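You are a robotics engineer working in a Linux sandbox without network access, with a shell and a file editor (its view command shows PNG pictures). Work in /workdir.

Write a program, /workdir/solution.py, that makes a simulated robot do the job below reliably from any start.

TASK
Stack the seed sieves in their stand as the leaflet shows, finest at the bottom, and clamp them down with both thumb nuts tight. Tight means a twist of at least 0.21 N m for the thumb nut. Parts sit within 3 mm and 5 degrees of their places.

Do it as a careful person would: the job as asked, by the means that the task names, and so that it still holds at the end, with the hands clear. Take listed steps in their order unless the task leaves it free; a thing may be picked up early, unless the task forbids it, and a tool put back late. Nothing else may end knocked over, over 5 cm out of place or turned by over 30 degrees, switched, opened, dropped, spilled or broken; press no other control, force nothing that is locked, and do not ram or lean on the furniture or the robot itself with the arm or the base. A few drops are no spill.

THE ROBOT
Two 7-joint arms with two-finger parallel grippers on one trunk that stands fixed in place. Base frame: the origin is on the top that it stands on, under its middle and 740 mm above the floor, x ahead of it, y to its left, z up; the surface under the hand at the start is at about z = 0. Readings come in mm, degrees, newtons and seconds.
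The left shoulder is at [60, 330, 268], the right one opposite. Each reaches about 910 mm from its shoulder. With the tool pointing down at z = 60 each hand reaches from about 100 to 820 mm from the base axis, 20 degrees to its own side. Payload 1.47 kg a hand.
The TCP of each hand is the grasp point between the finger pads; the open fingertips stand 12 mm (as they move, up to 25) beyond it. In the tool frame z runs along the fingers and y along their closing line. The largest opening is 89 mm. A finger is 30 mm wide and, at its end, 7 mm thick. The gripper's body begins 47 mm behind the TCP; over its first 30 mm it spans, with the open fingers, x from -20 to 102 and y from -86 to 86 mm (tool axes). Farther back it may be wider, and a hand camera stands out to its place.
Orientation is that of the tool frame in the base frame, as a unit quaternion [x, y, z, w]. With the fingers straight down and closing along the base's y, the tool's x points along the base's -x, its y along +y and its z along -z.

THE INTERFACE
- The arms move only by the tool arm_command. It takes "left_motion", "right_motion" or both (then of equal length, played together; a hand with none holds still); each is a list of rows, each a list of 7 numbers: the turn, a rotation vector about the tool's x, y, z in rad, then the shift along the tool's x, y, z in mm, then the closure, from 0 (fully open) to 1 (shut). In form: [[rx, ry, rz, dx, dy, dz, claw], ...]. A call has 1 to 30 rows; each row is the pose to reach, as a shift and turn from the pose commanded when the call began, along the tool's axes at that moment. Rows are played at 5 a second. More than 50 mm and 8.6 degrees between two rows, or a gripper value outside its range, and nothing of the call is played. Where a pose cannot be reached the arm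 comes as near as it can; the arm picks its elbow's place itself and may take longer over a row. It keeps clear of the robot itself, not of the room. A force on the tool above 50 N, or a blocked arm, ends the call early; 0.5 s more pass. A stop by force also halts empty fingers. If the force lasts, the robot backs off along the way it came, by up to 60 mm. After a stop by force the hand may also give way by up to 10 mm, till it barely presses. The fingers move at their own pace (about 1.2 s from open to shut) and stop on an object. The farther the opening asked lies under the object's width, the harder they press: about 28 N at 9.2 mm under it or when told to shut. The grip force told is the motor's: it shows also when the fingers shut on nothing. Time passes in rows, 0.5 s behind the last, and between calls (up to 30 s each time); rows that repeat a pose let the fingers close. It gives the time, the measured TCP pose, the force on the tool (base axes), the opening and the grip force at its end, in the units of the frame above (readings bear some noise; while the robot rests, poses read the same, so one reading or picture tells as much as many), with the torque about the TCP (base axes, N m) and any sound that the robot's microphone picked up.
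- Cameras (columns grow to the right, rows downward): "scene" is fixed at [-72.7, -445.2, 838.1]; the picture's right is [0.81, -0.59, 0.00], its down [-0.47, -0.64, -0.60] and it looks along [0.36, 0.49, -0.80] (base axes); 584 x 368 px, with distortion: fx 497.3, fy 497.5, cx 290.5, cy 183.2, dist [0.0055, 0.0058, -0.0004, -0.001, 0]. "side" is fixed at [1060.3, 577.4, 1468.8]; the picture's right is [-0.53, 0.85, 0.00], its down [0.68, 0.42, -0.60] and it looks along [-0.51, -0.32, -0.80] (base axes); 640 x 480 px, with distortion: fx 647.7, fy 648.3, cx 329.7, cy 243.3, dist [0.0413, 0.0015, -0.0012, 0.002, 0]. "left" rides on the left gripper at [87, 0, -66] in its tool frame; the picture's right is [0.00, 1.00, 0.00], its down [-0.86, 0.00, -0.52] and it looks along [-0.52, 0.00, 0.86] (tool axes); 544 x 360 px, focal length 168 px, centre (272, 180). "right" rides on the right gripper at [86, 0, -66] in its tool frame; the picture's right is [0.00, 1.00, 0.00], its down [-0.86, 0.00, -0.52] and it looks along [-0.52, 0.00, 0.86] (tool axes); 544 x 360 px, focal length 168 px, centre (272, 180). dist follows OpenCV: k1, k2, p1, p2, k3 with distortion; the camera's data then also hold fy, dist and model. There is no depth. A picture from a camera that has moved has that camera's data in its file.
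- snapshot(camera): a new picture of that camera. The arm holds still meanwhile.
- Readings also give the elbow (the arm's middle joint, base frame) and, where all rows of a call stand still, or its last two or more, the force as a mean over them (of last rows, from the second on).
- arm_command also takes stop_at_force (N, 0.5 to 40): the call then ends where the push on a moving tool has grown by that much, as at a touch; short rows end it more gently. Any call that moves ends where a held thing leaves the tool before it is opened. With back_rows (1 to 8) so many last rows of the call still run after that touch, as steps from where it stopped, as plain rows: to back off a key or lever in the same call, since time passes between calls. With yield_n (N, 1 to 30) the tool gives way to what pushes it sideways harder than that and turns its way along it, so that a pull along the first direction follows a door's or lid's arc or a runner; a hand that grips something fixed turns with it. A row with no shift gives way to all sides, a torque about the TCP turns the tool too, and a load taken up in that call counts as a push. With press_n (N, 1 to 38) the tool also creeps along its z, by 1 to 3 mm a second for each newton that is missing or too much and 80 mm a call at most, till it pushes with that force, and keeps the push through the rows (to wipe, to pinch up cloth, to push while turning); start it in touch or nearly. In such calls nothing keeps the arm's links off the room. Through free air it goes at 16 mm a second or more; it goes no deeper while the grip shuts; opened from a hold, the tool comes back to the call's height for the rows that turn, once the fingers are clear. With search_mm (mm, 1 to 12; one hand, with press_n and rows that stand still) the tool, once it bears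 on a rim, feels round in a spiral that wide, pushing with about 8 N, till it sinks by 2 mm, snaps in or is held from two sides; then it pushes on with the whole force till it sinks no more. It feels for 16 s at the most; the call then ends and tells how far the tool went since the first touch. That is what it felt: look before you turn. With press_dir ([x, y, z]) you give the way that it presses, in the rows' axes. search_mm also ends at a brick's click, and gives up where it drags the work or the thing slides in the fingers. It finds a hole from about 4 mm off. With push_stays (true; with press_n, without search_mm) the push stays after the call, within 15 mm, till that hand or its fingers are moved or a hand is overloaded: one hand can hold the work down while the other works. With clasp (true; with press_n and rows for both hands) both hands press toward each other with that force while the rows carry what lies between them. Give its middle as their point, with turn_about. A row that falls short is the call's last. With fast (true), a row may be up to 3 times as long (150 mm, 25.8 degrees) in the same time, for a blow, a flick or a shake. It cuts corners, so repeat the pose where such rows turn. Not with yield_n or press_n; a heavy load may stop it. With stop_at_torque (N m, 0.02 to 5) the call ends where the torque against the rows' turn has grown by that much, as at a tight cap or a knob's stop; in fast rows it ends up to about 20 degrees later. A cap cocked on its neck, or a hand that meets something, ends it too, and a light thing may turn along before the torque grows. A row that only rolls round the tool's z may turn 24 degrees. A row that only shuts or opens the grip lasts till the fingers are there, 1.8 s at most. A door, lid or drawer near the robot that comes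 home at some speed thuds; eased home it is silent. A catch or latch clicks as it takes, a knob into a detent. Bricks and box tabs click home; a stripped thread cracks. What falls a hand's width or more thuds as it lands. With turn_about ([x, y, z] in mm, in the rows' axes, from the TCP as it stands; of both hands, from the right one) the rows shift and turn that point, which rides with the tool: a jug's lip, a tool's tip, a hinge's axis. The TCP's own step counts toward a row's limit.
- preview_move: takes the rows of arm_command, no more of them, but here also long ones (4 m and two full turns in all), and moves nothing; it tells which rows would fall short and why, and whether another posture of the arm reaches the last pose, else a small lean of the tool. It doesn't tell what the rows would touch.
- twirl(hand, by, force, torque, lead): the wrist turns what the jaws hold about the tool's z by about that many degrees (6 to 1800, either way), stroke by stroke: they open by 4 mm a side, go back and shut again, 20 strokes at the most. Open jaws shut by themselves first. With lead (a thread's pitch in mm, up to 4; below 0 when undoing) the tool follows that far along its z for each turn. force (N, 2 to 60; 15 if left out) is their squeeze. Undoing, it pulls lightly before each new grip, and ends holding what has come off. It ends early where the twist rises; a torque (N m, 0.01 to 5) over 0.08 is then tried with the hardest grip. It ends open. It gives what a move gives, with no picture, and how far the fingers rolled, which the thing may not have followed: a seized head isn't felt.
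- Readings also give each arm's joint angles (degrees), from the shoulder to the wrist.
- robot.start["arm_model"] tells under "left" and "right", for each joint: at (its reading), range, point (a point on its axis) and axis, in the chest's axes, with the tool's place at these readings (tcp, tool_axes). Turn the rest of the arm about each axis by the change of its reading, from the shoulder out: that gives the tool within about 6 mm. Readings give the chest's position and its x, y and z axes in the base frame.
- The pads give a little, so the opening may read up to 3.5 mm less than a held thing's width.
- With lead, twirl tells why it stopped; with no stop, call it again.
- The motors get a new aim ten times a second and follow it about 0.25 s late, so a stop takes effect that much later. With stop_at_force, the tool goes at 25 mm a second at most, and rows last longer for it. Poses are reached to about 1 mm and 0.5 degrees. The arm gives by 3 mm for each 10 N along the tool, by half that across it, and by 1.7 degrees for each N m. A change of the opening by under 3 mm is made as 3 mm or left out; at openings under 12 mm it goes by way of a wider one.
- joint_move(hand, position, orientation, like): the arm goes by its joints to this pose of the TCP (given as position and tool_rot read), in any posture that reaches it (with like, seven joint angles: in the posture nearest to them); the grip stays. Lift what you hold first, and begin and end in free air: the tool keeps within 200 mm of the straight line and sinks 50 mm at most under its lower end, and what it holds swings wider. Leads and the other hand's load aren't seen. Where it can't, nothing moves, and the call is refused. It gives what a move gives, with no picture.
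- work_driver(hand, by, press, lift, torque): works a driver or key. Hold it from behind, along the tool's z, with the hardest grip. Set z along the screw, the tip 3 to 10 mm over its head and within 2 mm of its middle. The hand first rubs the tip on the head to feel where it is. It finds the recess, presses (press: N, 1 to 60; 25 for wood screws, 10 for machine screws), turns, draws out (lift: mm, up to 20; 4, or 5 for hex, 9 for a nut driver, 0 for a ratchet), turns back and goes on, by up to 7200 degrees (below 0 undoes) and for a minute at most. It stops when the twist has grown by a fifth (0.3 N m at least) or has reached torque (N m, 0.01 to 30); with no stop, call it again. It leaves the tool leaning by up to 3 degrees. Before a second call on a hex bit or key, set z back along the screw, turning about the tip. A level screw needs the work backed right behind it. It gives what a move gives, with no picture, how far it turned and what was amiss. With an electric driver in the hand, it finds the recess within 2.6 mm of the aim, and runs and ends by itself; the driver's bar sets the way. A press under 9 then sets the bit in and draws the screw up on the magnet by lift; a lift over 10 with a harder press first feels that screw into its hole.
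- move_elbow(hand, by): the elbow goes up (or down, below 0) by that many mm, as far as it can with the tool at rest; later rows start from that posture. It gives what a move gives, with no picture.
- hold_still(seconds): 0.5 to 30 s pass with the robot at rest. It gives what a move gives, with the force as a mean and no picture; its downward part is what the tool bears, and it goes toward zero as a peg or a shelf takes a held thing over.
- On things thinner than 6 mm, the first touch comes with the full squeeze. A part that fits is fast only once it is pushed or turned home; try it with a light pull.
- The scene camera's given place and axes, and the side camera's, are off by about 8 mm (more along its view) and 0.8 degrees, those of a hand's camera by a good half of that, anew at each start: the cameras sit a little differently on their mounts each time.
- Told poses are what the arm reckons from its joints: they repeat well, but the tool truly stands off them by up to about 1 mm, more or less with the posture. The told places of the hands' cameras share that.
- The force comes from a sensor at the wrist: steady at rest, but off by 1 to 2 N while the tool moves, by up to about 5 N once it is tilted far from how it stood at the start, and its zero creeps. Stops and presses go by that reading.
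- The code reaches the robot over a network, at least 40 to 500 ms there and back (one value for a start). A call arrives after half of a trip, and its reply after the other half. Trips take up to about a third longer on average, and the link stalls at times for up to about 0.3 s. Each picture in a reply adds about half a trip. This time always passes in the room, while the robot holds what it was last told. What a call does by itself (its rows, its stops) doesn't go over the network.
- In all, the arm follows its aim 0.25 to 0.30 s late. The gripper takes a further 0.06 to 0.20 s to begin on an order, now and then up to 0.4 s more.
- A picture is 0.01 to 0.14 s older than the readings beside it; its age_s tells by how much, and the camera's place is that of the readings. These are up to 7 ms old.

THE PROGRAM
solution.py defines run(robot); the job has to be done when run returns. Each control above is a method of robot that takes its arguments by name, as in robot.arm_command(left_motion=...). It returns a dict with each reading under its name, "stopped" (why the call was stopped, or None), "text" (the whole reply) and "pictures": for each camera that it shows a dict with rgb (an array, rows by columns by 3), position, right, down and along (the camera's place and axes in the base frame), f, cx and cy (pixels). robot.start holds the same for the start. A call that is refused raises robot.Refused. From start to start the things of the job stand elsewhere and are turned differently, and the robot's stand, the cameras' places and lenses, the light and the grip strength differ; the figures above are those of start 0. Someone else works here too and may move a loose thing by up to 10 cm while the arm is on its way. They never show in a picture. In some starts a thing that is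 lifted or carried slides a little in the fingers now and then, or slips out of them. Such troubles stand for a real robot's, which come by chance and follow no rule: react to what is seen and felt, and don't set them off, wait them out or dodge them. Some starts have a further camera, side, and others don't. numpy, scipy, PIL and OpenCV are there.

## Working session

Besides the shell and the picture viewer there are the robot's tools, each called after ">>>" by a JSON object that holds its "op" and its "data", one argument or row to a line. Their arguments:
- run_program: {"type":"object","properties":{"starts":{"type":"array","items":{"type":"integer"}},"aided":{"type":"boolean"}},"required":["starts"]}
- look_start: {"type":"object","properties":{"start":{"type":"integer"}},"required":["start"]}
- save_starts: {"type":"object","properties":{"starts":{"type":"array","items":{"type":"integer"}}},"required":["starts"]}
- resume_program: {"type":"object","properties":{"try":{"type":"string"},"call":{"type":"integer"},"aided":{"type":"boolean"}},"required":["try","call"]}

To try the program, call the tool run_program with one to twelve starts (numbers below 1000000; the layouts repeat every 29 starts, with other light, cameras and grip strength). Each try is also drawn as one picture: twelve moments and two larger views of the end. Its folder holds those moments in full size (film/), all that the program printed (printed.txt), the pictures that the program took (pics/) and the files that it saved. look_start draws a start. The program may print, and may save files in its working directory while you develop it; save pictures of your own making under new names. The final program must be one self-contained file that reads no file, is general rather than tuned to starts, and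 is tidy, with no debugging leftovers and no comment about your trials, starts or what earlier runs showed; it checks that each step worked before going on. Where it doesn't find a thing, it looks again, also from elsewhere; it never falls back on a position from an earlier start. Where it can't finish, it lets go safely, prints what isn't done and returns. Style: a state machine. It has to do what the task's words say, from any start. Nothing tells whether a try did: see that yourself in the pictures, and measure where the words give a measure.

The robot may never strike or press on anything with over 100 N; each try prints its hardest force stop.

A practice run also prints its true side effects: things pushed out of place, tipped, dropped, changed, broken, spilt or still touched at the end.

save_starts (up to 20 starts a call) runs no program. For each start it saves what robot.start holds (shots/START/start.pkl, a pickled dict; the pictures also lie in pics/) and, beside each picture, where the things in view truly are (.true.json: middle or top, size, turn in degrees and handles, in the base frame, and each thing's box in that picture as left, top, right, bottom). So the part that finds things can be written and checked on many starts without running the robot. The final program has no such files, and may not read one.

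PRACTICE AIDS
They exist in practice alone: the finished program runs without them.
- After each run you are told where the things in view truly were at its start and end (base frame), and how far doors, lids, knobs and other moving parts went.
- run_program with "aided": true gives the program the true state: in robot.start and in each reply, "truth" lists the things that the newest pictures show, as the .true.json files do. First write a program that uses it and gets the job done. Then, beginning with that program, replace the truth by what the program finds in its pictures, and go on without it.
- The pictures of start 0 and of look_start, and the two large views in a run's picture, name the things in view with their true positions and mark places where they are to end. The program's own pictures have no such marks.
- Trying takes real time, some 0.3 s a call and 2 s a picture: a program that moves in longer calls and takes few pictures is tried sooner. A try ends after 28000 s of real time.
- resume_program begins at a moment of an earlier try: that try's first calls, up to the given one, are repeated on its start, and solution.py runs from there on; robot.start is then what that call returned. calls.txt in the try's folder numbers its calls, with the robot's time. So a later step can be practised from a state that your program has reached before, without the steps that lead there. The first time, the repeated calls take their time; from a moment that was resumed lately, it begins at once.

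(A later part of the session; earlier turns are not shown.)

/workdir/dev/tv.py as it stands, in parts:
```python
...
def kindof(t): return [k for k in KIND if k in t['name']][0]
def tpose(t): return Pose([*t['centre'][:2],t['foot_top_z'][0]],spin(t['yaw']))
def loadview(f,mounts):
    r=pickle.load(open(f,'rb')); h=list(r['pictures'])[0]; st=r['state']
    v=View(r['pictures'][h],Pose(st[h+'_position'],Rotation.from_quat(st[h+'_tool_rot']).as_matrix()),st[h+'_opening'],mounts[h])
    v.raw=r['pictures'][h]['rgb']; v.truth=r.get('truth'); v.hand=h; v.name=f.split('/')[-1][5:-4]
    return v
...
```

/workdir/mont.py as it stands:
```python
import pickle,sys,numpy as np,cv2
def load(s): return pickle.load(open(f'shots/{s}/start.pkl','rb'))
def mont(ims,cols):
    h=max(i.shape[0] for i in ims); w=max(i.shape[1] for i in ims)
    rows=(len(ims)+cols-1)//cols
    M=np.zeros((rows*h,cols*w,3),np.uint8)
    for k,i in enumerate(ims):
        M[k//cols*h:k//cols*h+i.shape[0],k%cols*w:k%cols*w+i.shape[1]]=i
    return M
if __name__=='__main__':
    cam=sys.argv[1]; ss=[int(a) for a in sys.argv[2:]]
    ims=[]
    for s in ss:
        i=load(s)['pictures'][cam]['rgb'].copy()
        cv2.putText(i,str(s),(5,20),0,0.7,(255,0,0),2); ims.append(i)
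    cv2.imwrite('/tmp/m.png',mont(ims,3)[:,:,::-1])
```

```bash
cd /workdir/dev && python3 - <<'E'
s=open('vis.py').read()
s=s.replace('''    def __init__(self, picture, tool, opening, mount):
        self.tool, self.opening, self.mount = tool, opening, mount
        self.told = Pose(picture["position"],
                         np.column_stack([picture[k] for k in ("right", "down", "along")]))
''','''    def __init__(self, picture, bracket, opening, mount):
        self.opening, self.mount = opening, mount
        self.told = camera_pose(picture)
        self.tool = self.told @ bracket.inverse()
''')
s=s.replace('''class View:''','''def camera_pose(picture):
    axes = np.column_stack([picture[k] for k in ("right", "down", "along")])
    return Pose(picture["position"], Rotation.from_matrix(axes).as_matrix())


class View:''')
s=s.replace("    fit.miss = miss\n","    fit.miss = miss  # DEBUG\n")
open('vis.py','w').write(s)
s=open('tv.py').read()
s=s.replace("v=View(r['pictures'][h],Pose(st[h+'_position'],Rotation.from_quat(st[h+'_tool_rot']).as_matrix()),","v=View(r['pictures'][h],r.get('bracket') and Pose(*r['bracket'][h]) or camera_pose(r['pictures'][h]).__rmatmul__(Pose(st[h+'_position'],Rotation.from_quat(st[h+'_tool_rot']).as_matrix()).inverse()),")
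s=s.replace("camera_pose(r['pictures'][h]).__rmatmul__(Pose(st[h+'_position'],Rotation.from_quat(st[h+'_tool_rot']).as_matrix()).inverse())","Pose(st[h+'_position'],Rotation.from_quat(st[h+'_tool_rot']).as_matrix()).inverse()@camera_pose(r['pictures'][h])")
open('tv.py','w').write(s)
E
cat > arm.py <<'E'


# ---------------------------------------------------------------- the arms

TRAVEL = 262.0
PARK = (30, 330, 380, 0)
PARK_JOINTS = [-30, -35, 0, 125, 0, 88, 0]


class Trouble(Exception):
    """A step did not go as planned."""


def wrap(degrees, period=360):
    return (degrees + period / 2) % period - period / 2


def pointing_down(point, yaw, lean=0.0):
    """A tool pose with the camera toward yaw; lean swings the fingers toward the camera's side."""
    return Pose(point, spin(yaw) @ np.diag([1.0, -1.0, -1.0]) @ turn([0, np.radians(lean), 0]))


def backed(pose, distance):
    return pose @ Pose([0, 0, -distance])


def shifted(pose, shift):
    return Pose(pose.p + shift, pose.R)


def line(a, b, step=40.0):
    """The poses along the straight way from a to b."""
    rotation = Rotation.from_matrix(a.R.T @ b.R).as_rotvec()
    n = int(max(np.linalg.norm(b.p - a.p) / step, np.degrees(np.linalg.norm(rotation)) / 7.5)) + 1
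    return [Pose(a.p + (b.p - a.p) * k / n, a.R @ turn(rotation * k / n)) for k in range(1, n + 1)]


class Arm:
    """One arm with its gripper and camera.

    Places are also given around the arm's base as (bearing, radius, height, twist[, lean]): the bearing
    grows toward the arm's own side, and at no twist the camera points away from the base.
    """

    def __init__(self, robot, name):
        self.robot, self.name = robot, name
        self.side = 1 if name == "left" else -1
        self.base = np.array([60.0, 330.0 * self.side])
        self.reading = robot.start
        self.bracket = self.pose.inverse() @ camera_pose(robot.start["pictures"][name])
        self.mount = np.zeros(6)
        self.claw = 0.0
        self.parked = False

    @property
    def pose(self):
        return Pose(self.reading[self.name + "_position"],
                    Rotation.from_quat(self.reading[self.name + "_tool_rot"]).as_matrix())

    @property
    def opening(self):
        return self.reading[self.name + "_opening"]

    def at(self, bearing, radius, height, twist, lean=0.0):
        a = np.radians(self.side * bearing)
        point = [*(self.base + radius * np.array([np.cos(a), np.sin(a)])), height]
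        return pointing_down(point, self.side * (bearing - twist), lean)

    def polar(self, pose):
        x, y = pose.p[:2] - self.base
        bearing = self.side * np.degrees(np.arctan2(y, x))
        return np.array([bearing, np.hypot(x, y), pose.p[2], wrap(bearing - self.side * pose.yaw),
                         np.degrees(np.arcsin(pose.R[2, 0]))])

    def sweep(self, goal, rows=None):
        """The way to goal around the arm's base, on which the wrist stays within its range."""
        a, b = self.polar(self.pose), self.polar(goal)
        bearing, radius, height, twist, lean = b - a
        length = np.linalg.norm([np.radians(bearing) * max(a[1], b[1]), radius, height])
        n = rows or int(max(length / 40, np.hypot(bearing - twist, lean) / 7.5)) + 1
        return [self.at(*(a + (b - a) * k / n)) for k in range(1, n)] + [goal]

    def rows(self, path):
        steps = [self.pose.inverse() @ pose for pose in path]
        return {self.name + "_motion": [[*Rotation.from_matrix(s.R).as_rotvec().tolist(), *s.p.tolist(), self.claw]
                                        for s in steps]}

    def reaches(self, path):
        return "every row is in reach" in self.robot.preview_move(**self.rows(path))["text"]

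    def call(self, control, **arguments):
        """Runs a control and gives why it stopped, if it did."""
        self.parked = False
        self.reading = getattr(self.robot, control)(**arguments)
        return self.reading["stopped"]

    def play(self, path, **options):
        for k in range(0, len(path), 24):
            stopped = self.call("arm_command", **self.rows(path[k:k + 24]), **options)
            if stopped:
                return stopped
        return None

    def follow(self, path):
        """Moves through free air and comes to rest."""
        stopped = self.play(path + [path[-1]] * 2)
        if stopped:
            raise Trouble(stopped)
        if np.linalg.norm(self.pose.p - path[-1].p) > 8:
            raise Trouble(f"the {self.name} arm fell short")

    def go(self, goal):
        self.follow(line(self.pose, goal))

    def travel(self, goal):
        self.follow(self.sweep(goal))

    def settle(self, goal):
        """Goes to goal and takes out what the motors leave over."""
        self.go(goal)
        for _ in range(4):
            miss = self.pose.inverse() @ goal
            if np.hypot(*miss.p[:2]) < 0.3 and abs(miss.yaw) < 0.15:
                break
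            self.follow([goal])

    def feel(self, goal, force, step):
        """Goes toward goal till it touches something, and tells whether it did."""
        stopped = self.play(line(self.pose, goal, step), stop_at_force=force)
        if stopped and "as much as was asked" not in stopped:
            raise Trouble(stopped)
        return bool(stopped)

    def jaws(self, opening):
        self.claw = float(np.clip(1 - opening / 89, 0, 1))
        self.play([self.pose] * 3)

    def rise(self, height=TRAVEL):
        """Draws the tool back along its fingers, up to the height."""
        pose = self.pose
        if pose.p[2] < height - 3:
            self.go(backed(pose, (height - pose.p[2]) / -pose.R[2, 2]))

    def park(self):
        """Brings the empty hand out of the other's way, in a posture that leaves the wrist room."""
        if self.parked:
            return
        self.rise()
        self.claw = 0.0
        self.go(shifted(self.pose, [0, 0, max(0, 340 - self.pose.p[2])]))
        goal = self.at(*PARK)
        stopped = self.call("joint_move", hand=self.name, position=goal.p.tolist(),
                            orientation=Rotation.from_matrix(goal.R).as_quat().tolist(), like=PARK_JOINTS)
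        if stopped:
            raise Trouble(stopped)
        self.parked = True

    def look(self):
        picture = self.robot.snapshot(camera=self.name)["pictures"][self.name]
        return View(picture, self.bracket, self.opening, self.mount)


# ---------------------------------------------------------------- keeping the hand clear of things

# Half length, half width, corner radius and height of each loose part.
BODIES = {kind: (0, 0, 39, 36) for kind in SIEVES + ("pan", "lid")}
BODIES.update(bar=(72, 16, 0, 14), nut=(0, 0, 19, 32))


def block(xs, ys, zs):
    spread = [np.linspace(a, b, int(abs(b - a) / 7) + 2) for a, b in (xs, ys)]
    return np.stack(np.meshgrid(*spread, zs), axis=-1).reshape(-1, 3)


def hand_points(opening):
    """Points on the lower faces of the hand, in the tool frame."""
    half, tip = opening / 2, fingertip(opening)
    jaw = stacked(block((-15, 15), (half, half + 7), [tip]), block((-15, 15), (half + 7, half + 15), [tip - 30]),
                  block((-17, 17), (half, half + 28), [tip - 45]), block((-17, 17), (45, half * 0.8 + 51), [-47]))
    return stacked(jaw, jaw * [1, -1, 1], block((-26, 26), (-52, 52), [-47]), block((-38, 38), (-52, 52), [-62]),
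                   block((-58, -38), (-15, 15), [-85]), block((38, 72), (-4, 4), [-62]),
                   block((72, 106), (-13, 13), [-60]), circle(50, -160), circle(25, -160))


def clearance(points, obstacles):
    """The least gap between the points and upright bodies, given as (pose, body)."""
    least = np.inf
    for pose, (a, b, radius, top) in obstacles:
        q = pose.inverse()(points)
        beside = np.hypot(np.maximum(np.abs(q[:, 0]) - a, 0), np.maximum(np.abs(q[:, 1]) - b, 0)) - radius
        least = min(least, np.maximum(beside, q[:, 2] - top).min())
    return least
E
cat > job.py <<'E'


# ---------------------------------------------------------------- the job

ORDER = ("pan", "blue", "green", "yellow", "red", "lid", "bar", "nut", "nut")
SEAT = dict(pan=16, blue=46, green=76, yellow=106, red=136, lid=166, bar=176, nut=190)
ROD_SPAN, ROD_TOP = 57.0, 200.0
TIGHT = 0.3
# Width between the pads, opening on the way there, TCP over the part's foot, pads' middle over it.
GRIPS = {kind: (78, 89, 28, 24) for kind in SIEVES + ("pan",)}
GRIPS.update(lid=(18, 44, 37, 24), bar=(32, 54, 27, 9), nut=(31, 54, 30, 14))
LEAST_SCORE = dict(pan=0.8, lid=0.72, bar=0.8, nut=0.82, stand=0.8, leaflet=0.75)
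SURVEY = [(0, 340, 350, 140), (-40, 220, 350, 130)]


def apart(a, b):
    return float(np.linalg.norm(a.p[:2] - b.p[:2]))


def on_bench(kind, rise=0.0):
    """The slack of a thing that stands on the bench."""
    return [20, 20, rise, 0, 0, 10 if kind in ("bar", "stand", "leaflet") else 0]


class Part:
    def __init__(self, kind, pose):
        self.kind, self.pose = kind, pose


class Job:
    """The state machine: each state is a method that gives the next state."""

    def __init__(self, robot):
        self.robot = robot
        self.arms = [Arm(robot, "left"), Arm(robot, "right")]
        self.stand = self.leaflet = None
        self.loose = []
        self.done = 0
        self.free_rods = [1, -1]
        self.arm = self.part = self.grasp = self.grip = None
        self.tries = 0

    @property
    def kind(self):
        return ORDER[self.done]

    def run(self):
        state = self.start
        while state:
            log(state.__name__)  # DEBUG
            state = state()

    # ------------------------------------------------------------ what is known of the bench

    def obstacles(self, but=None):
        things = [(part.pose, BODIES[part.kind]) for part in self.loose if part is not but]
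        things += [(self.stand @ Pose([side * ROD_SPAN, 0, 0]), (0, 0, 5, ROD_TOP + 15)) for side in (1, -1)]
        things += [(self.stand, (85, 60, 0, 22)), (self.stand, (0, 0, 40, SEAT[self.kind] + 11))]
        if self.leaflet:
            things += [(self.leaflet @ Pose([(193 + 16.5 * k) / 2, 0, 0]), ((193 - 16.5 * k) / 2, 210, 0, 26.5 * (k + 1)))
                       for k in range(10)]
        return things

    def find(self, views, kind, avoid=()):
        """The best place in the views that shows such a thing, away from the poses to avoid."""
        for score, pose in candidates(views, kind):
            if score < LEAST_SCORE.get(kind, 0.58):
                break
            if all(apart(pose, other) > 30 for other in avoid):
                nearest = sorted(views, key=lambda view: apart(view.camera(), pose) / view.camera().p[2])
                nearest = [view for view in nearest if view.sample(view.open, view.project(pose.p[None]))[0]][:4]
                pose, agreed = fit(nearest, kind, pose, on_bench(kind), (8, 5, 3, 2)) if nearest else (pose, 0)
                log("  found", kind, pose.p, pose.yaw, score, agreed)  # DEBUG
                if agreed > 0.35:
                    return pose
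        return None

    def find_missing(self, views):
        for kind in sorted(ORDER[self.done:], key=lambda name: name == "pan"):
            if sum(part.kind == kind for part in self.loose) < ORDER[self.done:].count(kind):
                pose = self.find(views, kind, [part.pose for part in self.loose] + [self.stand])
                if pose:
                    self.loose.append(Part(kind, pose))

    def use(self, arm):
        for other in self.arms:
            if other is not arm:
                other.park()
        self.arm = arm

    def between_rods(self, height):
        """A tool pose over the stand's middle in which the hand passes between the rods."""
        poses = [pointing_down([*self.stand.p[:2], height], self.stand.yaw + off) for off in (32, -32, 148, -148)]
        return min(poses, key=lambda pose: abs(self.arm.polar(pose)[3] - 30))

    # ------------------------------------------------------------ states

    def start(self):
        for arm in self.arms:
            arm.rise(350)
        for arm in self.arms:
            arm.park()
        return self.survey

    def survey(self):
        self.views = []
        for arm in self.arms:
            self.use(arm)
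            for station in SURVEY:
                arm.travel(arm.at(*station))
                self.views.append(arm.look())
        self.stand = self.find(self.views, "stand")
        return self.calibrate

    def calibrate(self):
        """Finds how each camera truly sits on its hand, from views of the stand's plate all round."""
        for arm in reversed(self.arms):
            self.use(arm)
            views = []
            bearing, radius = arm.polar(self.stand)[:2]
            for twist in (130, 45, -40, -125):
                arm.travel(arm.at(bearing, radius, 280, twist))
                views.append(arm.look())
            slack = [5, 5, 5, 0.5, 0.5, 0.5]
            self.stand, agreed = fit(views, "stand", self.stand, on_bench("stand"), (10, 6, 3, 2), slack)
            arm.travel(self.between_rods(TRAVEL))
            arm.settle(self.between_rods(TRAVEL))
            arm.go(self.between_rods(105))
            views.append(arm.look())
            arm.rise()
            self.stand, agreed = fit(views, "stand", self.stand, on_bench("stand"), (4, 2, 2), slack)
            log("  mount", arm.mount, self.stand.p, self.stand.yaw, agreed)  # DEBUG
            self.views += views[:-1]
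        self.leaflet = self.find(self.views, "leaflet")
        self.find_missing(self.views)
        return self.choose

    def grasps(self, part):
        """The grasps that keep the hand clear, best first, as (arm, tool pose)."""
        width, opening, height, middle = GRIPS[part.kind]
        hand, obstacles = hand_points(opening), self.obstacles(but=part)
        yaws = part.pose.yaw + (np.array([0, 180]) if part.kind == "bar" else np.arange(0, 360, 10))
        floor = height - fingertip(width)
        for leans in ([0], [-15, 15], [-22, 22], [-30, 30]):
            options = []
            for yaw in yaws:
                for lean in leans:
                    pose = backed(pointing_down(part.pose([0, 0, middle]), yaw, lean), height - middle)
                    lowest = pose([[x, 0, fingertip(width)] for x in (-15, 15)])[:, 2].min()
                    pose = shifted(pose, [0, 0, max(0, min(floor, 12) - lowest)])
                    gap = clearance(stacked(*[backed(pose, d)(hand) for d in ((0, 40, 80, 130, 190) if lean else (0,))]), obstacles)
                    for arm in self.arms:
                        _, radius, _, twist, _ = arm.polar(pose)
                        if gap > 3 and abs(twist) < 140 and 90 < radius < 680 and (lean or radius > 170):
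                            options.append((4 * max(0, 20 - gap) + 0.1 * abs(twist - 30) + 0.15 * radius, arm, pose))
            for _, arm, pose in sorted(options, key=lambda option: option[0]):
                yield arm, pose

    def choose(self):
        for arm in self.arms:
            arm.park()
        if self.done == len(ORDER):
            return None
        self.part = next(part for part in self.loose if part.kind == self.kind)
        for arm, pose in self.grasps(self.part):
            above = backed(pose, (TRAVEL - pose.p[2]) / -pose.R[2, 2])
            if arm.reaches(arm.sweep(above, 8) + line(above, backed(pose, -3), 60)):
                self.arm, self.grasp = arm, pose
                log("  grasp", self.kind, arm.name, arm.polar(pose))  # DEBUG
                return self.approach
        raise Trouble("no grasp")

    def approach(self):
        arm, part = self.arm, self.part
        arm.claw = 1 - GRIPS[part.kind][1] / 89
        plan = part.pose.inverse() @ self.grasp
        planned = part.pose
        arm.travel(backed(self.grasp, (TRAVEL - self.grasp.p[2]) / -self.grasp.R[2, 2]))
        views = []
        for back in (60, 0, None):
            views.append(arm.look())
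            pose, agreed = fit(views[-1:], part.kind, part.pose, on_bench(part.kind))
            log("  seen", pose.p, pose.yaw, agreed)  # DEBUG
            if agreed < 0.5 or apart(pose, planned) > 10 or (len(views) > 1 and apart(pose, part.pose) > 3):
                return self.look_again
            part.pose = fit(views, part.kind, pose, on_bench(part.kind, 1.5), (2, 2))[0]
            log("  joint", part.pose.p, part.pose.yaw)  # DEBUG
            self.grasp = Pose([*part.pose.p[:2], 0], part.pose.R) @ plan
            if back:
                arm.go(backed(self.grasp, back))
            elif back == 0:
                arm.settle(backed(self.grasp, 55))
                if arm.feel(self.grasp, 6, 5):
                    return self.look_again
        return self.take

    def look_again(self):
        self.arm.rise()
        self.loose.remove(self.part)
        self.find_missing([self.arm.look()])
        return self.choose

    def take(self):
        arm, part = self.arm, self.part
        arm.jaws(0)
        if abs(arm.opening - GRIPS[part.kind][0]) > 4:
            raise Trouble("bad grip")
        view = arm.look()
        grip = view.tool.inverse() @ part.pose
        grip.p[1] = 0
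        self.grip = self.first_grip = grip
        self.first_seen = self.fit_held(view, grip)[0]
        log("  grip", grip.p, self.first_seen.p, self.first_seen.tilt, arm.opening)  # DEBUG
        self.loose.remove(part)
        arm.rise()
        self.held(arm.look())
        return self.move_aside if self.grasp.tilt > 1 else self.carry

    def fit_held(self, view, grip):
        kind = self.part.kind
        slack = [5, 1, 5, 0, 3, 2] if kind == "bar" else [3, 3, 3, 0, 0, 0] if kind == "nut" else [5, 5, 5, 2, 2, 0]
        pose, agreed = fit([view], kind, view.tool @ grip, slack, (5, 3, 2))
        return view.tool.inverse() @ pose, agreed

    def held(self, view):
        seen, agreed = self.fit_held(view, self.grip)
        slide = self.first_seen.inverse() @ seen
        log("  held", seen.p - self.first_seen.p, slide.tilt, slide.yaw, agreed, self.arm.opening)  # DEBUG
        if self.part.kind in ("pan", "nut"):
            return
        self.grip = seen

    def free_spot(self):
        obstacles = self.obstacles()
        best = None
        for bearing in range(-60, 21, 8):
            for radius in range(250, 451, 25):
                pose = self.arm.at(bearing, radius, 0, 0)
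                if abs(pose.p[1]) < 440 and pose.p[0] > 180:
                    gap = min(clearance(pose.p[None], obstacles), 130) - 0.05 * apart(pose, self.part.pose)
                    if best is None or gap > best[0]:
                        best = gap, bearing, radius
        return best[1:]

    def move_aside(self):
        arm, part = self.arm, self.part
        _, _, height, twist, lean = arm.polar(self.grasp)
        goal = arm.at(*self.free_spot(), height, twist, lean)
        arm.travel(shifted(goal, [0, 0, TRAVEL - height]))
        arm.go(shifted(goal, [0, 0, 25]))
        arm.feel(shifted(goal, [0, 0, -6]), 3, 2)
        pose = arm.pose @ self.grip
        part.pose = Pose([*pose.p[:2], 0], spin(pose.yaw))
        self.loose.append(part)
        arm.jaws(GRIPS[part.kind][1])
        arm.go(backed(arm.pose, 50))
        arm.go(shifted(arm.pose, [0, 0, TRAVEL - arm.pose.p[2]]))
        return self.choose

    def see_stand(self, view):
        if self.done:
            view.hide(self.stand(stacked(circle(41, 16), circle(41, min(SEAT[self.kind] + 10, 176)))))
        if self.kind == "nut":
            view.hide(self.stand(stacked(rectangle(73, 17, 176), rectangle(73, 17, 213))))
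        if self.grip:
            view.hide((view.tool @ self.grip)(stacked(*[cloud for cloud, _ in OUTLINES[self.kind]], circle(BODIES[self.kind][2], 0))))
        pose, agreed = fit([view], "stand", self.stand, [3, 3, 0, 0, 0, 1], (4, 2, 2))
        log("  stand", pose.p, pose.yaw, agreed)  # DEBUG
        if agreed > 0.5:
            self.stand = pose

    def goal(self, height):
        """The tool pose that holds the part level over its place, with its foot at the height."""
        kind, arm = self.kind, self.arm
        place = self.stand([self.rod * ROD_SPAN if kind == "nut" else 0, 0, height])
        if kind == "bar":
            poses = [Pose(place, spin(self.stand.yaw + off)) @ self.grip.inverse() for off in (0, 180)]
            return min(poses, key=lambda pose: abs(arm.polar(pose)[3]))
        if kind == "nut":
            poses = [pointing_down(place, self.stand.yaw + off) for off in (90, 270)]
            tool = min(poses, key=lambda pose: arm.side * arm.polar(pose)[3])
            tool = min(poses, key=lambda pose: abs(arm.polar(pose)[3]))
        else:
            tool = self.between_rods(0)
        return Pose(place - tool.R @ self.grip.p, tool.R)

    def carry(self):
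        arm = self.arm
        if self.kind == "nut":
            self.rod = min(self.free_rods, key=lambda side: np.linalg.norm(self.stand([side * ROD_SPAN, 0, 0])[:2] - arm.base))
        arm.travel(self.goal(232))
        view = arm.look()
        self.held(view)
        self.see_stand(view)
        return self.seat

    def seat(self):
        arm, kind = self.arm, self.kind
        touch = ROD_TOP if kind in ("bar", "nut") else SEAT[kind] + 6
        arm.settle(self.goal(232))
        arm.go(self.goal(touch + 10))
        view = arm.look()
        self.held(view)
        self.see_stand(view)
        arm.settle(self.goal(touch + 4))
        touched = arm.feel(self.goal(SEAT[kind] - 4), 3, 1 if kind == "nut" else 2)
        foot = (arm.pose @ self.grip).p
        log("  seat", kind, touched, self.stand.inverse()(foot), arm.reading[arm.name + "_ft_force"])  # DEBUG
        if kind == "nut":
            if foot[2] > ROD_TOP - 1.2:
                raise Trouble("nut missed")
            return self.tighten
        if foot[2] > SEAT[kind] + 2.5:
            raise Trouble("missed")
        return self.release

    def tighten(self):
        arm = self.arm
        for _ in range(4):
            stopped = arm.call("twirl", hand=arm.name, by=1080, lead=1.25, torque=TIGHT)
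            log("  twirl", stopped, arm.pose.p)  # DEBUG
            if stopped:
                break
        self.free_rods.remove(self.rod)
        return self.release

    def release(self):
        arm, kind = self.arm, self.kind
        arm.jaws(GRIPS[kind][1])
        self.grip = None
        place = self.stand @ Pose([self.rod * ROD_SPAN if kind == "nut" else 0, 0, SEAT[kind]])
        arm.go(backed(arm.pose, 45))
        view = arm.look()
        pose, agreed = fit([view], kind, place, [3, 3, 3, 2, 2, 2 * (kind == "bar")], (4, 2, 2))
        log("  check", (place.inverse() @ pose).p, pose.tilt, agreed)  # DEBUG
        self.done += 1
        return self.choose


def run(robot):
    Job(robot).run()
E
cat > tail.py <<'E'


import pickle as _pk, traceback as _tb
_T = [0.0]; _N = [0, 0]; _LOG = open('log.txt', 'w') if __name__ != 'offline' else None
def log(*a):
    f = lambda v: np.array2string(v, precision=1, suppress_small=True, floatmode='fixed') if isinstance(v, np.ndarray) else f'{v:.2f}' if isinstance(v, (float, np.floating)) else str(v)
    _LOG.write(f'{_T[0]:6.1f} c{_N[1]} ' + ' '.join(f(v) for v in a) + '\n'); _LOG.flush()
class _Spy:
    def __init__(s, robot):
        s.r = robot; s.start = robot.start; s.Refused = robot.Refused; s.last = robot.start
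        s.br = {}
        for h in ('left', 'right'):
            if h in robot.start['pictures']:
                b = Pose(s.start[h + '_position'], Rotation.from_quat(s.start[h + '_tool_rot']).as_matrix()).inverse() @ camera_pose(s.start['pictures'][h]); s.br[h] = (b.p, b.R)
    def __getattr__(s, name):
        fn = getattr(s.r, name)
        def call(**kw):
            _N[1] += 1
            try:
                r = fn(**kw)
            except s.r.Refused as e:
                log('   !! refused', name, e); raise
            if name == 'snapshot':
                _N[0] += 1; d = dict(r); d['state'] = {k: v for k, v in s.last.items() if k not in ('pictures', 'arm_model', 'truth')}; d['bracket'] = s.br
                if _SAVE: _pk.dump(d, open(f'snap_{_N[0]:03d}_{kw["camera"]}.pkl', 'wb'))
                job = _J[0]; t = ''
                if r.get('truth') and job.done < len(ORDER) and job.part:
                    p = np.array(s.last[kw['camera'] + '_position'])
                    c = [t for t in r['truth'] if job.kind in t['name']]
                    if c:
                        t = min(c, key=lambda t: np.linalg.norm(t['centre'] - p)); t = f"truth {t['centre']} y{t['yaw']} t{t['tilt']} " + str({k: v for k, v in t.items() if k not in ('name', 'centre', 'yaw', 'tilt', 'foot_top_z', 'size', 'box')} or '')
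                log('   snap', _N[0], t)
            elif name != 'preview_move':
                s.last = r; _T[0] = r['time']
                ex = [l for l in r['text'].split('\n') if not l.startswith(('left_', 'right_', 'time', 'chest', 'stops so far', 'left joints allow', 'right joints allow')) and 'by as much as was asked' not in l]
                if ex: log('   !', name, ' | '.join(ex)[:400])
            return r
        return call
_J = [None]; _SAVE = True
def run(robot):
    _J[0] = Job(_Spy(robot))
    try:
        _J[0].run(); print('END', _J[0].done)
    except Exception:
        log(_tb.format_exc()); print('EXC', _J[0].done, _tb.format_exc()[-150:])
E
cat > build.sh <<'E'
#!/bin/bash
cd /workdir/dev && cat vis.py arm.py job.py tail.py > ../solution.py && python3 -m py_compile ../solution.py
E
chmod +x build.sh && ./build.sh
```

```text
(no output)
```

>>> {"op": "run_program", "data": {
  "starts": [4],
  "aided": true
}}

```text
start 4: the program ran to its end; ended at 418 s after 305 calls; force stops 0; side effects: sieve bar is still touched; picture: runs/014_start4/film.png
truly, at the start (base frame, mm): catch pan middle [481.0, -235.0, 18.0], turned 176.0 degrees; blue seed sieve middle [304.0, 309.0, 18.0], turned -78.0 degrees; green seed sieve middle [418.0, -73.0, 18.0], turned -104.0 degrees; yellow seed sieve middle [417.0, 251.0, 18.0], turned -90.0 degrees; red seed sieve middle [193.0, -100.0, 18.0], turned 89.0 degrees; sieve lid middle [481.0, 382.0, 18.0], turned -148.0 degrees; clamp bar middle [203.0, 119.0, 7.0], turned -178.0 degrees; thumb nut middle [394.0, -155.0, 12.0], turned 81.0 degrees; thumb nut middle [513.0, 288.0, 12.0], turned -75.0 degrees; sieve stand middle [370.0, 100.0, 100.0], turned -90.0 degrees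; seed sieve leaflet middle [674.0, 207.0, 133.0], turned -83.0 degrees
truly, at the end (base frame, mm): catch pan middle [371.0, 100.0, 34.0], turned -167.0 degrees; blue seed sieve middle [371.0, 100.0, 64.0], turned -107.0 degrees; green seed sieve middle [372.0, 100.0, 94.0], turned -117.0 degrees; yellow seed sieve middle [372.0, 100.0, 124.0], turned -99.0 degrees; red seed sieve middle [372.0, 99.0, 154.0], turned 57.0 degrees; sieve lid middle [372.0, 99.0, 183.0], turned -166.0 degrees; clamp bar middle [371.0, 98.0, 207.0], turned 90.0 degrees; thumb nut middle [394.0, -155.0, 12.0], turned 81.0 degrees; thumb nut middle [513.0, 288.0, 12.0], turned -75.0 degrees; sieve stand middle [370.0, 100.0, 100.0], turned -90.0 degrees; seed sieve leaflet middle [674.0, 207.0, 133.0], turned -83.0 degrees
EXC 6 le "solution.py", line 516, in run
    state = state()
  File "solution.py", line 779, in seat
    raise Trouble("missed")
<run_path>.Trouble: missed
```

```bash
cd /workdir && cat runs/014_start4/log.txt | cut -c1-150
```

```text
   0.0 c0 start
  11.9 c6 survey
  18.1 c9    snap 1 
  20.6 c11    snap 2 
  31.6 c16    snap 3 
  34.1 c18    snap 4 
  34.1 c18   found stand [370.9  94.4   0.0] -90.39 0.97 0.67
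  34.1 c18 calibrate
  37.5 c20    snap 5 
  41.0 c22    snap 6 
  44.5 c24    snap 7 
  48.1 c26    snap 8 
  59.4 c33    snap 9 
  61.3 c34   mount [ 1.2  4.2 -2.5  0.2  0.2  0.0] [370.4  98.8   0.0] -89.78 0.97
  72.6 c39    snap 10 
  76.2 c41    snap 11 
  79.7 c43    snap 12 
  83.2 c45    snap 13 
  95.1 c52    snap 14 
  97.0 c53   mount [ 3.1  3.2 -3.1  0.1  0.1  0.0] [370.3  99.6   0.0] -90.10 0.97
  97.0 c53   found leaflet [581.0 188.5   0.0] 7.20 0.96 0.72
  97.0 c53   found blue [304.5 308.9   0.0] 0.00 0.83 0.90
  97.0 c53   found green [417.7 -73.6   0.0] 0.00 0.79 0.87
  97.0 c53   found yellow [417.1 250.3   0.0] 0.00 0.79 0.87
  97.0 c53   found red [ 192.8 -101.6    0.0] 0.00 0.83 0.86
  97.0 c53   found lid [481.1 380.5   0.0] 0.00 0.94 0.89
  97.0 c53   found bar [202.9 118.0   0.0] 2.40 0.97 0.81
  97.0 c53   found nut [513.0 287.6   0.0] 0.00 1.00 0.96
  97.0 c53   found nut [ 392.9 -155.1    0.0] 0.00 0.98 0.88
  97.0 c53   found pan [ 481.0 -235.7    0.0] 0.00 0.98 0.81
  97.0 c53 choose
 103.5 c56   grasp pan right [-12.6 431.5  28.0  27.4   0.0]
 103.5 c56 approach
 107.4 c58    snap 15 truth [481.0, -235.0, 18.0] y176.0 t0 
 107.4 c58   seen [ 482.0 -235.7    0.0] 0.00 0.84
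 107.4 c58   joint [ 482.1 -235.6    1.3] 0.00
 109.5 c60    snap 16 truth [481.0, -235.0, 18.0] y176.0 t0 
 109.5 c60   seen [ 481.1 -235.8    1.3] 0.00 0.99
 109.5 c60   joint [ 481.3 -235.7    1.7] 0.00
 118.7 c67    snap 17 truth [481.0, -235.0, 18.0] y176.0 t0 
 118.7 c67   seen [ 481.4 -234.5    1.7] 0.00 0.50
 118.7 c67 look_again
 121.0 c69    snap 18 truth [481.0, -235.0, 18.0] y176.0 t0 
 121.0 c69   found pan [ 481.7 -235.8    0.0] 0.00 1.00 0.81
 121.0 c69 choose
 124.8 c72   grasp pan right [-12.6 432.1  28.0  27.4   0.0]
 124.8 c72 approach
 128.6 c74    snap 19 truth [481.0, -235.0, 18.0] y176.0 t0 
 128.6 c74   seen [ 481.6 -235.4    0.0] 0.00 0.86
 128.6 c74   joint [ 481.8 -235.4    1.4] 0.00
 130.8 c76    snap 20 truth [481.0, -235.0, 18.0] y176.0 t0 
 130.8 c76   seen [ 481.0 -235.4    1.4] 0.00 1.00
 130.8 c76   joint [ 481.1 -235.3    1.6] 0.00
 136.4 c80    snap 21 truth [481.0, -235.0, 18.0] y176.0 t0 
 136.4 c80   seen [ 481.6 -235.0    1.6] 0.00 0.58
 136.4 c80   joint [ 481.0 -235.6    0.6] 0.00
 136.4 c80 take
 138.3 c82    snap 22 truth [481.0, -235.0, 18.0] y175.0 t0 
 138.3 c82   grip [-1.4  0.0 27.6] [-1.9 -1.3 27.8] 1.15 76.90
 140.7 c84    snap 23 truth [480.0, -236.0, 252.0] y175.0 t0 
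 140.7 c84   held [0.0 0.0 0.0] 0.20 0.00 0.84 76.90
 140.7 c84 carry
 143.8 c86    snap 24 truth [372.0, 101.0, 250.0] y-167.0 t0 
 143.8 c86   held [-1.2  0.4  0.6] 0.88 0.00 0.75 76.90
 143.8 c86   stand [370.7  98.7   0.0] -89.84 0.96
 143.8 c86 seat
 151.9 c93    snap 25 truth [371.0, 98.0, 49.0] y-167.0 t0 
 151.9 c93   held [-0.4  0.8  0.2] 1.99 0.01 0.91 76.90
 151.9 c93   stand [370.3  99.0   0.0] -89.74 0.94
 160.0 c99   seat pan True [-0.3 -0.0 16.4] [-0.6, 0.6, -0.1]
 160.0 c99 release
 163.0 c102    snap 26 truth [371.0, 100.0, 34.0] y-167.0 t0 
 163.0 c102   check [-0.1  0.8  1.0] 0.29 0.97
 163.0 c102 choose
 169.0 c106   grasp blue left [ -4.9 245.5  28.0  25.1   0.0]
 169.0 c106 approach
 172.4 c108    snap 27 truth [304.0, 309.0, 18.0] y-78.0 t0 
 172.4 c108   seen [303.5 309.4   0.0] 0.00 0.88
 172.4 c108   joint [303.6 309.3   0.4] 0.00
 174.6 c110    snap 28 truth [304.0, 309.0, 18.0] y-78.0 t0 
 174.6 c110   seen [304.9 308.7   0.4] 0.00 0.97
 174.6 c110   joint [305.0 308.6   0.8] 0.00
 183.8 c117    snap 29 truth [304.0, 309.0, 18.0] y-78.0 t0 
 183.8 c117   seen [305.2 308.5   0.8] 0.00 0.96
 183.8 c117   joint [304.9 308.7   0.2] 0.00
 183.8 c117 take
 185.5 c119    snap 30 truth [304.0, 309.0, 18.0] y-78.0 t0 
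 185.5 c119   grip [-1.1  0.0 28.7] [-1.3  0.2 28.8] 0.51 77.50
 187.8 c121    snap 31 truth [304.0, 309.0, 251.0] y-78.0 t0 
 187.8 c121   held [-0.1  0.1  0.1] 0.20 -0.00 0.99 77.50
 187.8 c121 carry
 190.4 c123    snap 32 truth [371.0, 98.0, 250.0] y-106.0 t0 
 190.4 c123   held [ 0.1  0.0 -0.1] 0.62 -0.00 0.99 77.50
 190.4 c123   stand [370.3  99.7   0.0] -90.11 0.96
 190.4 c123 seat
 198.4 c130    snap 33 truth [371.0, 99.0, 80.0] y-106.0 t0 
 198.4 c130   held [-0.1  0.0  0.1] 0.20 -0.00 0.98 77.50
 198.4 c130   stand [370.4  99.9   0.0] -90.11 0.95
 206.8 c136   seat blue True [ 0.1 -0.4 46.1] [0.0, -0.1, 0.9]
 206.8 c136 release
 209.8 c139    snap 34 truth [371.0, 99.0, 64.0] y-106.0 t0 
 209.8 c139   check [1.2 0.7 0.6] 0.09 0.98
 209.8 c139 choose
 214.7 c143   grasp green right [-35.6 440.1  28.0  34.4   0.0]
 214.7 c143 approach
 219.4 c145    snap 35 truth [418.0, -73.0, 18.0] y-104.0 t0 
 219.4 c145   seen [417.3 -74.9   0.0] 0.00 0.96
 219.4 c145   joint [417.3 -74.7   0.7] 0.00
 221.5 c147    snap 36 truth [418.0, -73.0, 18.0] y-104.0 t0 
 221.5 c147   seen [417.7 -73.8   0.7] 0.00 0.97
 221.5 c147   joint [417.7 -73.8   0.7] 0.00
 230.4 c154    snap 37 truth [418.0, -73.0, 18.0] y-104.0 t0 
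 230.4 c154   seen [417.8 -73.4   0.7] 0.00 0.79
 230.4 c154   joint [417.7 -73.8   0.0] 0.00
 230.4 c154 take
 232.4 c156    snap 38 truth [418.0, -73.0, 18.0] y-104.0 t0 
 232.4 c156   grip [-0.5  0.0 29.0] [-0.7 -1.0 29.4] 0.69 77.50
 234.7 c158    snap 39 truth [417.0, -72.0, 250.0] y-104.0 t0 
 234.7 c158   held [-0.3 -0.1  0.3] 0.40 -0.00 0.98 77.50
 234.7 c158 carry
 236.8 c160    snap 40 truth [372.0, 101.0, 251.0] y-117.0 t0 
 236.8 c160   held [-0.4  0.1  0.5] 0.49 -0.00 1.00 77.50
 236.8 c160   stand [370.7  98.8   0.0] -89.75 0.95
 236.8 c160 seat
 240.0 c163    snap 41 truth [372.0, 100.0, 111.0] y-116.0 t0 
 240.0 c163   held [-0.4 -0.2  0.3] 0.63 -0.01 1.00 77.50
 240.0 c163   stand [370.5  98.9   0.0] -89.78 0.96
 248.0 c169   seat green True [-0.5 -0.1 75.4] [-0.4, -0.3, -0.2]
 248.0 c169 release
 251.0 c172    snap 42 truth [372.0, 100.0, 94.0] y-116.0 t0 
 251.0 c172   check [ 0.5  1.1 -0.5] 1.16 0.98
 251.0 c172 choose
 256.1 c176   grasp yellow left [-12.6 365.9  28.0  37.4   0.0]
 256.1 c176 approach
 259.4 c178    snap 43 truth [417.0, 251.0, 18.0] y-90.0 t0 
 259.4 c178   seen [416.4 250.5   0.0] 0.00 0.75
 259.4 c178   joint [416.4 250.5   0.1] 0.00
 261.6 c180    snap 44 truth [417.0, 251.0, 18.0] y-90.0 t0 
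 261.6 c180   seen [417.1 250.7   0.1] 0.00 0.94
 261.6 c180   joint [417.2 250.6   0.4] 0.00
 265.9 c183    snap 45 truth [417.0, 251.0, 18.0] y-90.0 t0 
 265.9 c183   seen [417.4 250.7   0.4] 0.00 0.58
 265.9 c183   joint [417.2 251.3  -0.8] 0.00
 265.9 c183 take
 267.7 c185    snap 46 truth [417.0, 251.0, 18.0] y-90.0 t0 
 267.7 c185   grip [-1.7  0.0 28.7] [-2.2 -0.5 29.2] 1.88 77.50
 270.0 c187    snap 47 truth [415.0, 252.0, 252.0] y-90.0 t0 
 270.0 c187   held [-0.1  0.1  0.0] 0.51 0.00 0.93 77.50
 270.0 c187 carry
 272.2 c189    snap 48 truth [372.0, 97.0, 251.0] y-98.0 t0 
 272.2 c189   held [-0.0  0.6 -0.4] 1.29 -0.01 0.93 77.50
 272.2 c189   stand [370.6  99.6   0.0] -90.11 0.97
 272.2 c189 seat
 279.9 c196    snap 49 truth [372.0, 99.0, 141.0] y-98.0 t0 
 279.9 c196   held [ 0.4  0.7 -1.0] 2.06 -0.01 0.88 77.50
 279.9 c196   stand [370.3  99.5   0.0] -90.09 0.95
 288.2 c202   seat yellow True [ -0.3   0.1 106.0] [0.0, -0.3, 0.6]
 288.2 c202 release
 291.0 c205    snap 50 truth [371.0, 99.0, 124.0] y-98.0 t0 
 291.0 c205   check [ 0.8  1.0 -0.1] 0.66 0.96
 291.0 c205 choose
 296.4 c209   grasp red right [-59.8 264.2  28.0  30.2   0.0]
 296.4 c209 approach
 300.9 c211    snap 51 truth [193.0, -100.0, 18.0] y89.0 t0 
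 300.9 c211   seen [ 193.0 -101.7    0.0] 0.00 0.94
 300.9 c211   joint [ 193.0 -101.6    0.3] 0.00
 303.1 c213    snap 52 truth [193.0, -100.0, 18.0] y89.0 t0 
 303.1 c213   seen [ 193.0 -101.4    0.3] 0.00 0.96
 303.1 c213   joint [ 193.0 -101.4    0.5] 0.00
 312.1 c220    snap 53 truth [193.0, -100.0, 18.0] y89.0 t0 
 312.1 c220   seen [ 192.9 -101.2    0.5] 0.00 0.83
 312.1 c220   joint [ 192.9 -101.5    0.0] 0.00
 312.1 c220 take
 314.3 c222    snap 54 truth [193.0, -100.0, 18.0] y89.0 t0 
 314.3 c222   grip [ 0.3  0.0 28.6] [ 0.0 -0.9 28.9] 0.54 78.10
 316.6 c224    snap 55 truth [193.0, -100.0, 252.0] y89.0 t0 
 316.6 c224   held [-0.3 -0.0  0.3] 0.45 -0.00 1.00 78.10
 316.6 c224 carry
 319.1 c226    snap 56 truth [372.0, 100.0, 250.0] y57.0 t1 
 319.1 c226   held [-0.6  0.0  0.5] 0.32 -0.00 1.00 78.10
 319.1 c226   stand [370.9  98.7   0.0] -89.77 0.96
 319.1 c226 seat
 326.6 c233    snap 57 truth [373.0, 100.0, 172.0] y57.0 t0 
 326.6 c233   held [-0.7  0.1  0.5] 0.75 -0.00 1.00 78.10
 326.6 c233   stand [370.4  98.9   0.0] -89.80 0.96
 334.9 c239   seat red True [ -0.4   0.3 135.2] [-0.5, 0.1, -0.3]
 334.9 c239 release
 337.9 c242    snap 58 truth [372.0, 101.0, 154.0] y57.0 t0 
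 337.9 c242   check [-0.3  1.5 -0.5] 0.47 0.98
 337.9 c242 choose
 342.6 c246   grasp lid left [  6.8 424.1  37.0  46.8   0.0]
 342.6 c246 approach
 346.5 c248    snap 59 truth [481.0, 382.0, 18.0] y-148.0 t0 
 346.5 c248   seen [481.2 381.2   0.0] 0.00 1.00
 346.5 c248   joint [481.2 381.2   0.2] 0.00
 348.6 c250    snap 60 truth [481.0, 382.0, 18.0] y-148.0 t0 
 348.6 c250   seen [481.4 381.0   0.2] 0.00 1.00
 348.6 c250   joint [481.2 381.2  -0.4] 0.00
 357.7 c257    snap 61 truth [481.0, 382.0, 18.0] y-148.0 t0 
 357.7 c257   seen [481.0 381.2  -0.4] 0.00 1.00
 357.7 c257   joint [481.2 381.2  -0.2] 0.00
 357.7 c257 take
 359.6 c259    snap 62 truth [481.0, 382.0, 18.0] y-148.0 t0 
 359.6 c259   grip [-1.1  0.0 37.6] [-2.2  0.1 38.5] 1.48 18.00
 362.0 c261    snap 63 truth [481.0, 383.0, 242.0] y-148.0 t0 
 362.0 c261   held [-0.1  0.0  0.2] 0.31 0.00 0.89 18.00
 362.0 c261 carry
 364.9 c263    snap 64 truth [371.0, 98.0, 251.0] y-166.0 t0 
 364.9 c263   held [-0.2  0.0  0.0] 0.46 0.00 0.96 18.00
 364.9 c263   stand [370.5  99.5   0.0] -90.09 0.96
 364.9 c263 seat
 372.4 c270    snap 65 truth [370.0, 99.0, 200.0] y-166.0 t0 
 372.4 c270   held [-0.1  0.0  0.1] 0.60 0.00 0.91 18.00
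 372.4 c270   stand [370.5  99.6   0.0] -90.08 0.95
 376.1 c272   seat lid True [  0.0   0.9 164.7] [0.3, 0.1, 0.6]
 376.1 c272 release
 379.2 c275    snap 66 truth [372.0, 99.0, 183.0] y-166.0 t0 
 379.2 c275   check [ 1.0  1.9 -1.3] 1.19 0.94
 379.2 c275 choose
 384.2 c279   grasp bar left [-56.0 255.7  27.0 -58.4   0.0]
 384.2 c279 approach
 388.6 c281    snap 67 truth [203.0, 119.0, 7.0] y-178.0 t0 
 388.6 c281   seen [203.1 118.4   0.0] 2.17 1.00
 388.6 c281   joint [203.0 118.4   0.2] 2.18
 390.8 c283    snap 68 truth [203.0, 119.0, 7.0] y-178.0 t0 
 390.8 c283   seen [203.2 118.4   0.2] 2.18 1.00
 390.8 c283   joint [203.2 118.4   0.3] 2.18
 400.2 c290    snap 69 truth [203.0, 119.0, 7.0] y-178.0 t0 
 400.2 c290   seen [203.2 118.5   0.3] 2.19 0.98
 400.2 c290   joint [203.1 118.5  -0.1] 2.18
 400.2 c290 take
 402.2 c292    snap 70 truth [203.0, 118.0, 7.0] y-178.0 t0 
 402.2 c292   grip [-0.8  0.0 26.9] [-1.0  0.1 27.0] 0.42 31.90
 404.6 c294    snap 71 truth [203.0, 120.0, 242.0] y-178.0 t0 
 404.6 c294   held [ 0.1 -0.0  0.1] 0.14 -0.01 1.00 31.90
 404.6 c294 carry
 408.3 c296    snap 72 truth [371.0, 100.0, 240.0] y90.0 t0 
 408.3 c296   held [0.1 0.1 0.1] 0.14 0.05 0.91 31.90
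 408.3 c296   stand [370.4  99.2   0.0] -90.14 1.00
 408.3 c296 seat
 415.6 c303    snap 73 truth [370.0, 99.0, 217.0] y90.0 t0 
 415.6 c303   held [ 0.2  0.1 -0.1] 0.00 0.05 0.94 31.90
 415.6 c303   stand [369.9  99.5   0.0] -89.94 1.00
 418.4 c305   seat bar True [  0.4   0.5 199.4] [0.3, -0.4, -0.9]
 418.4 c305 Traceback (most recent call last):
  File "solution.py", line 849, in run
    _J[0].run(); print('END', _J[0].done)
    ~~~~~~~~~^^
  File "solution.py", line 516, in run
    state = state()
  File "solution.py", line 779, in seat
    raise Trouble("missed")
<run_path>.Trouble: missed
```

```bash
cd /workdir/dev && cat > t_dbg.py <<'E'
from tv import *
d='/workdir/runs/014_start4/'
M={'left':np.zeros(6),'right':np.zeros(6)}
F=sorted(glob.glob(d+'snap_*.pkl'))
for ix in(range(4,9),range(9,14)):
    V=[loadview(F[i],M) for i in ix]; S,q=fit(V,'stand',Pose([370,100,0],spin(-90)),[20,20,0,0,0,10],(10,6,3,2,2),[5,5,5,.5,.5,.5])
for k,ns in dict(pan=(24,25,26),blue=(32,33,34),green=(40,41,42),yellow=(48,49,50),red=(56,57,58),lid=(64,65,66),bar=(72,73)).items():
    for n in ns:
        v=loadview(F[n-1],M); st=pickle.load(open(F[n-1],'rb'))['state']
        t=[t for t in v.truth if kindof(t)==k][0]; T=tpose(t)
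        P,q=fit([v],k,T,[5,5,5,0,0,2*(k=='bar')],(5,3,2))
        print(k,n,'truth',T.p,'seen',P.p,'tool',v.tool.p,'read',st[v.hand+'_position'],'tilt',v.tool.R[:2,2]*57.3,'yaw %.2f'%v.tool.yaw,'%.2f'%P.yaw)
E
python3 t_dbg.py; sed -n 225,240p /workdir/runs/014_start4/calls.txt | cut -c1-200
```

```text
pan 24 truth [372. 101. 232.] seen [370.68  97.87 231.2 ] tool [373.63 100.78 260.17] read [372.2, 101.1, 260.1] tilt [ 0.18 -0.01] yaw 57.58 -167.00
pan 25 truth [371.  98.  31.] seen [370.48  95.77  30.48] tool [373.22  98.56  59.27] read [371.6, 98.9, 59.1] tilt [-0.1  -0.15] yaw 57.92 -167.00
pan 26 truth [371. 100.  16.] seen [371.08  99.25  17.11] tool [372.15  99.78  89.44] read [370.5, 100.1, 89.2] tilt [-0.04 -0.16] yaw 58.12 -167.00
blue 32 truth [371.  98. 232.] seen [371.01  98.15 232.2 ] tool [371.82  97.33 260.89] read [370.9, 97.8, 260.8] tilt [-0.11 -0.32] yaw -57.65 -106.00
blue 33 truth [371.  99.  62.] seen [370.99  98.81  62.13] tool [371.75  98.08  90.69] read [370.6, 98.8, 90.5] tilt [-0.19 -0.13] yaw -58.06 -106.00
blue 34 truth [371.  99.  46.] seen [371.03  98.7   46.59] tool [372.07  98.08 120.34] read [371.4, 98.9, 120.2] tilt [-0.2  -0.09] yaw -58.02 -106.00
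green 40 truth [372. 101. 232.] seen [371.74  99.99 232.11] tool [372.96 100.21 261.75] read [371.4, 100.5, 261.7] tilt [0.05 0.08] yaw 57.81 -117.00
green 41 truth [372. 100.  93.] seen [371.92  99.11  93.3 ] tool [373.09  98.95 122.35] read [371.5, 99.2, 122.1] tilt [-0.13 -0.19] yaw 58.24 -116.00
green 42 truth [372. 100.  76.] seen [371.78  98.77  75.76] tool [372.7   98.87 150.07] read [371.4, 99.2, 149.9] tilt [ 0.49 -0.35] yaw 58.23 -116.00
yellow 48 truth [372.  97. 233.] seen [371.76  97.33 232.39] tool [372.91  95.99 260.82] read [372.0, 96.6, 260.9] tilt [-0.21 -0.12] yaw -57.82 -98.00
yellow 49 truth [372.  99. 122.] seen [371.78  98.18 122.65] tool [372.62  97.1  150.46] read [371.8, 97.9, 150.5] tilt [0.11 0.2 ] yaw -58.24 -98.00
yellow 50 truth [371.  99. 106.] seen [371.31  98.94 105.82] tool [371.98  97.89 178.62] read [371.3, 98.6, 178.6] tilt [-0.26 -0.07] yaw -58.24 -98.00
red 56 truth [372. 100. 232.] seen [371.75  98.7  231.36] tool [372.56  98.52 260.48] read [370.9, 98.9, 260.5] tilt [ 0.32 -0.1 ] yaw 58.04 57.00
red 57 truth [373. 100. 153.] seen [372.69  99.04 153.33] tool [373.4   98.67 182.1 ] read [372.1, 99.1, 182.0] tilt [-0.02 -0.3 ] yaw 58.07 57.00
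red 58 truth [372. 101. 136.] seen [372.01  99.33 135.58] tool [372.96  98.86 209.46] read [371.4, 99.3, 209.5] tilt [ 0.37 -0.04] yaw 58.06 57.00
lid 64 truth [371.  98. 233.] seen [370.91  97.58 232.09] tool [372.23  96.34 270.63] read [371.2, 96.8, 270.7] tilt [-0.44 -0.1 ] yaw -57.73 -166.00
lid 65 truth [370.  99. 183.] seen [370.75  98.1  181.78] tool [371.74  96.88 220.32] read [370.9, 97.7, 220.4] tilt [-0.03  0.15] yaw -58.15 -166.00
lid 66 truth [372.  99. 166.] seen [372.35  98.15 165.36] tool [373.03  97.03 248.48] read [372.1, 97.7, 248.5] tilt [-0.04  0.11] yaw -58.15 -166.00
bar 72 truth [371. 100. 232.] seen [371.27  99.75 232.26] tool [371.58  98.82 259.5 ] read [371.1, 99.7, 259.4] tilt [-0.21 -0.07] yaw -89.69 90.13
bar 73 truth [370.  99. 210.] seen [370.35  99.26 209.49] tool [370.66  98.3  236.67] read [370.2, 98.9, 236.6] tilt [-0.22 -0.08] yaw -90.14 89.68
225 319.1 s arm_command
226 319.2 s snapshot
227 320.5 s arm_command
228 321.7 s arm_command
229 322.9 s arm_command
230 324.0 s arm_command
231 325.2 s arm_command
232 326.6 s arm_command
233 326.7 s snapshot
234 328.0 s arm_command
235 329.2 s arm_command
236 330.4 s arm_command
237 331.6 s arm_command
238 332.8 s arm_command
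239 334.9 s arm_command
240 336.5 s arm_command
```

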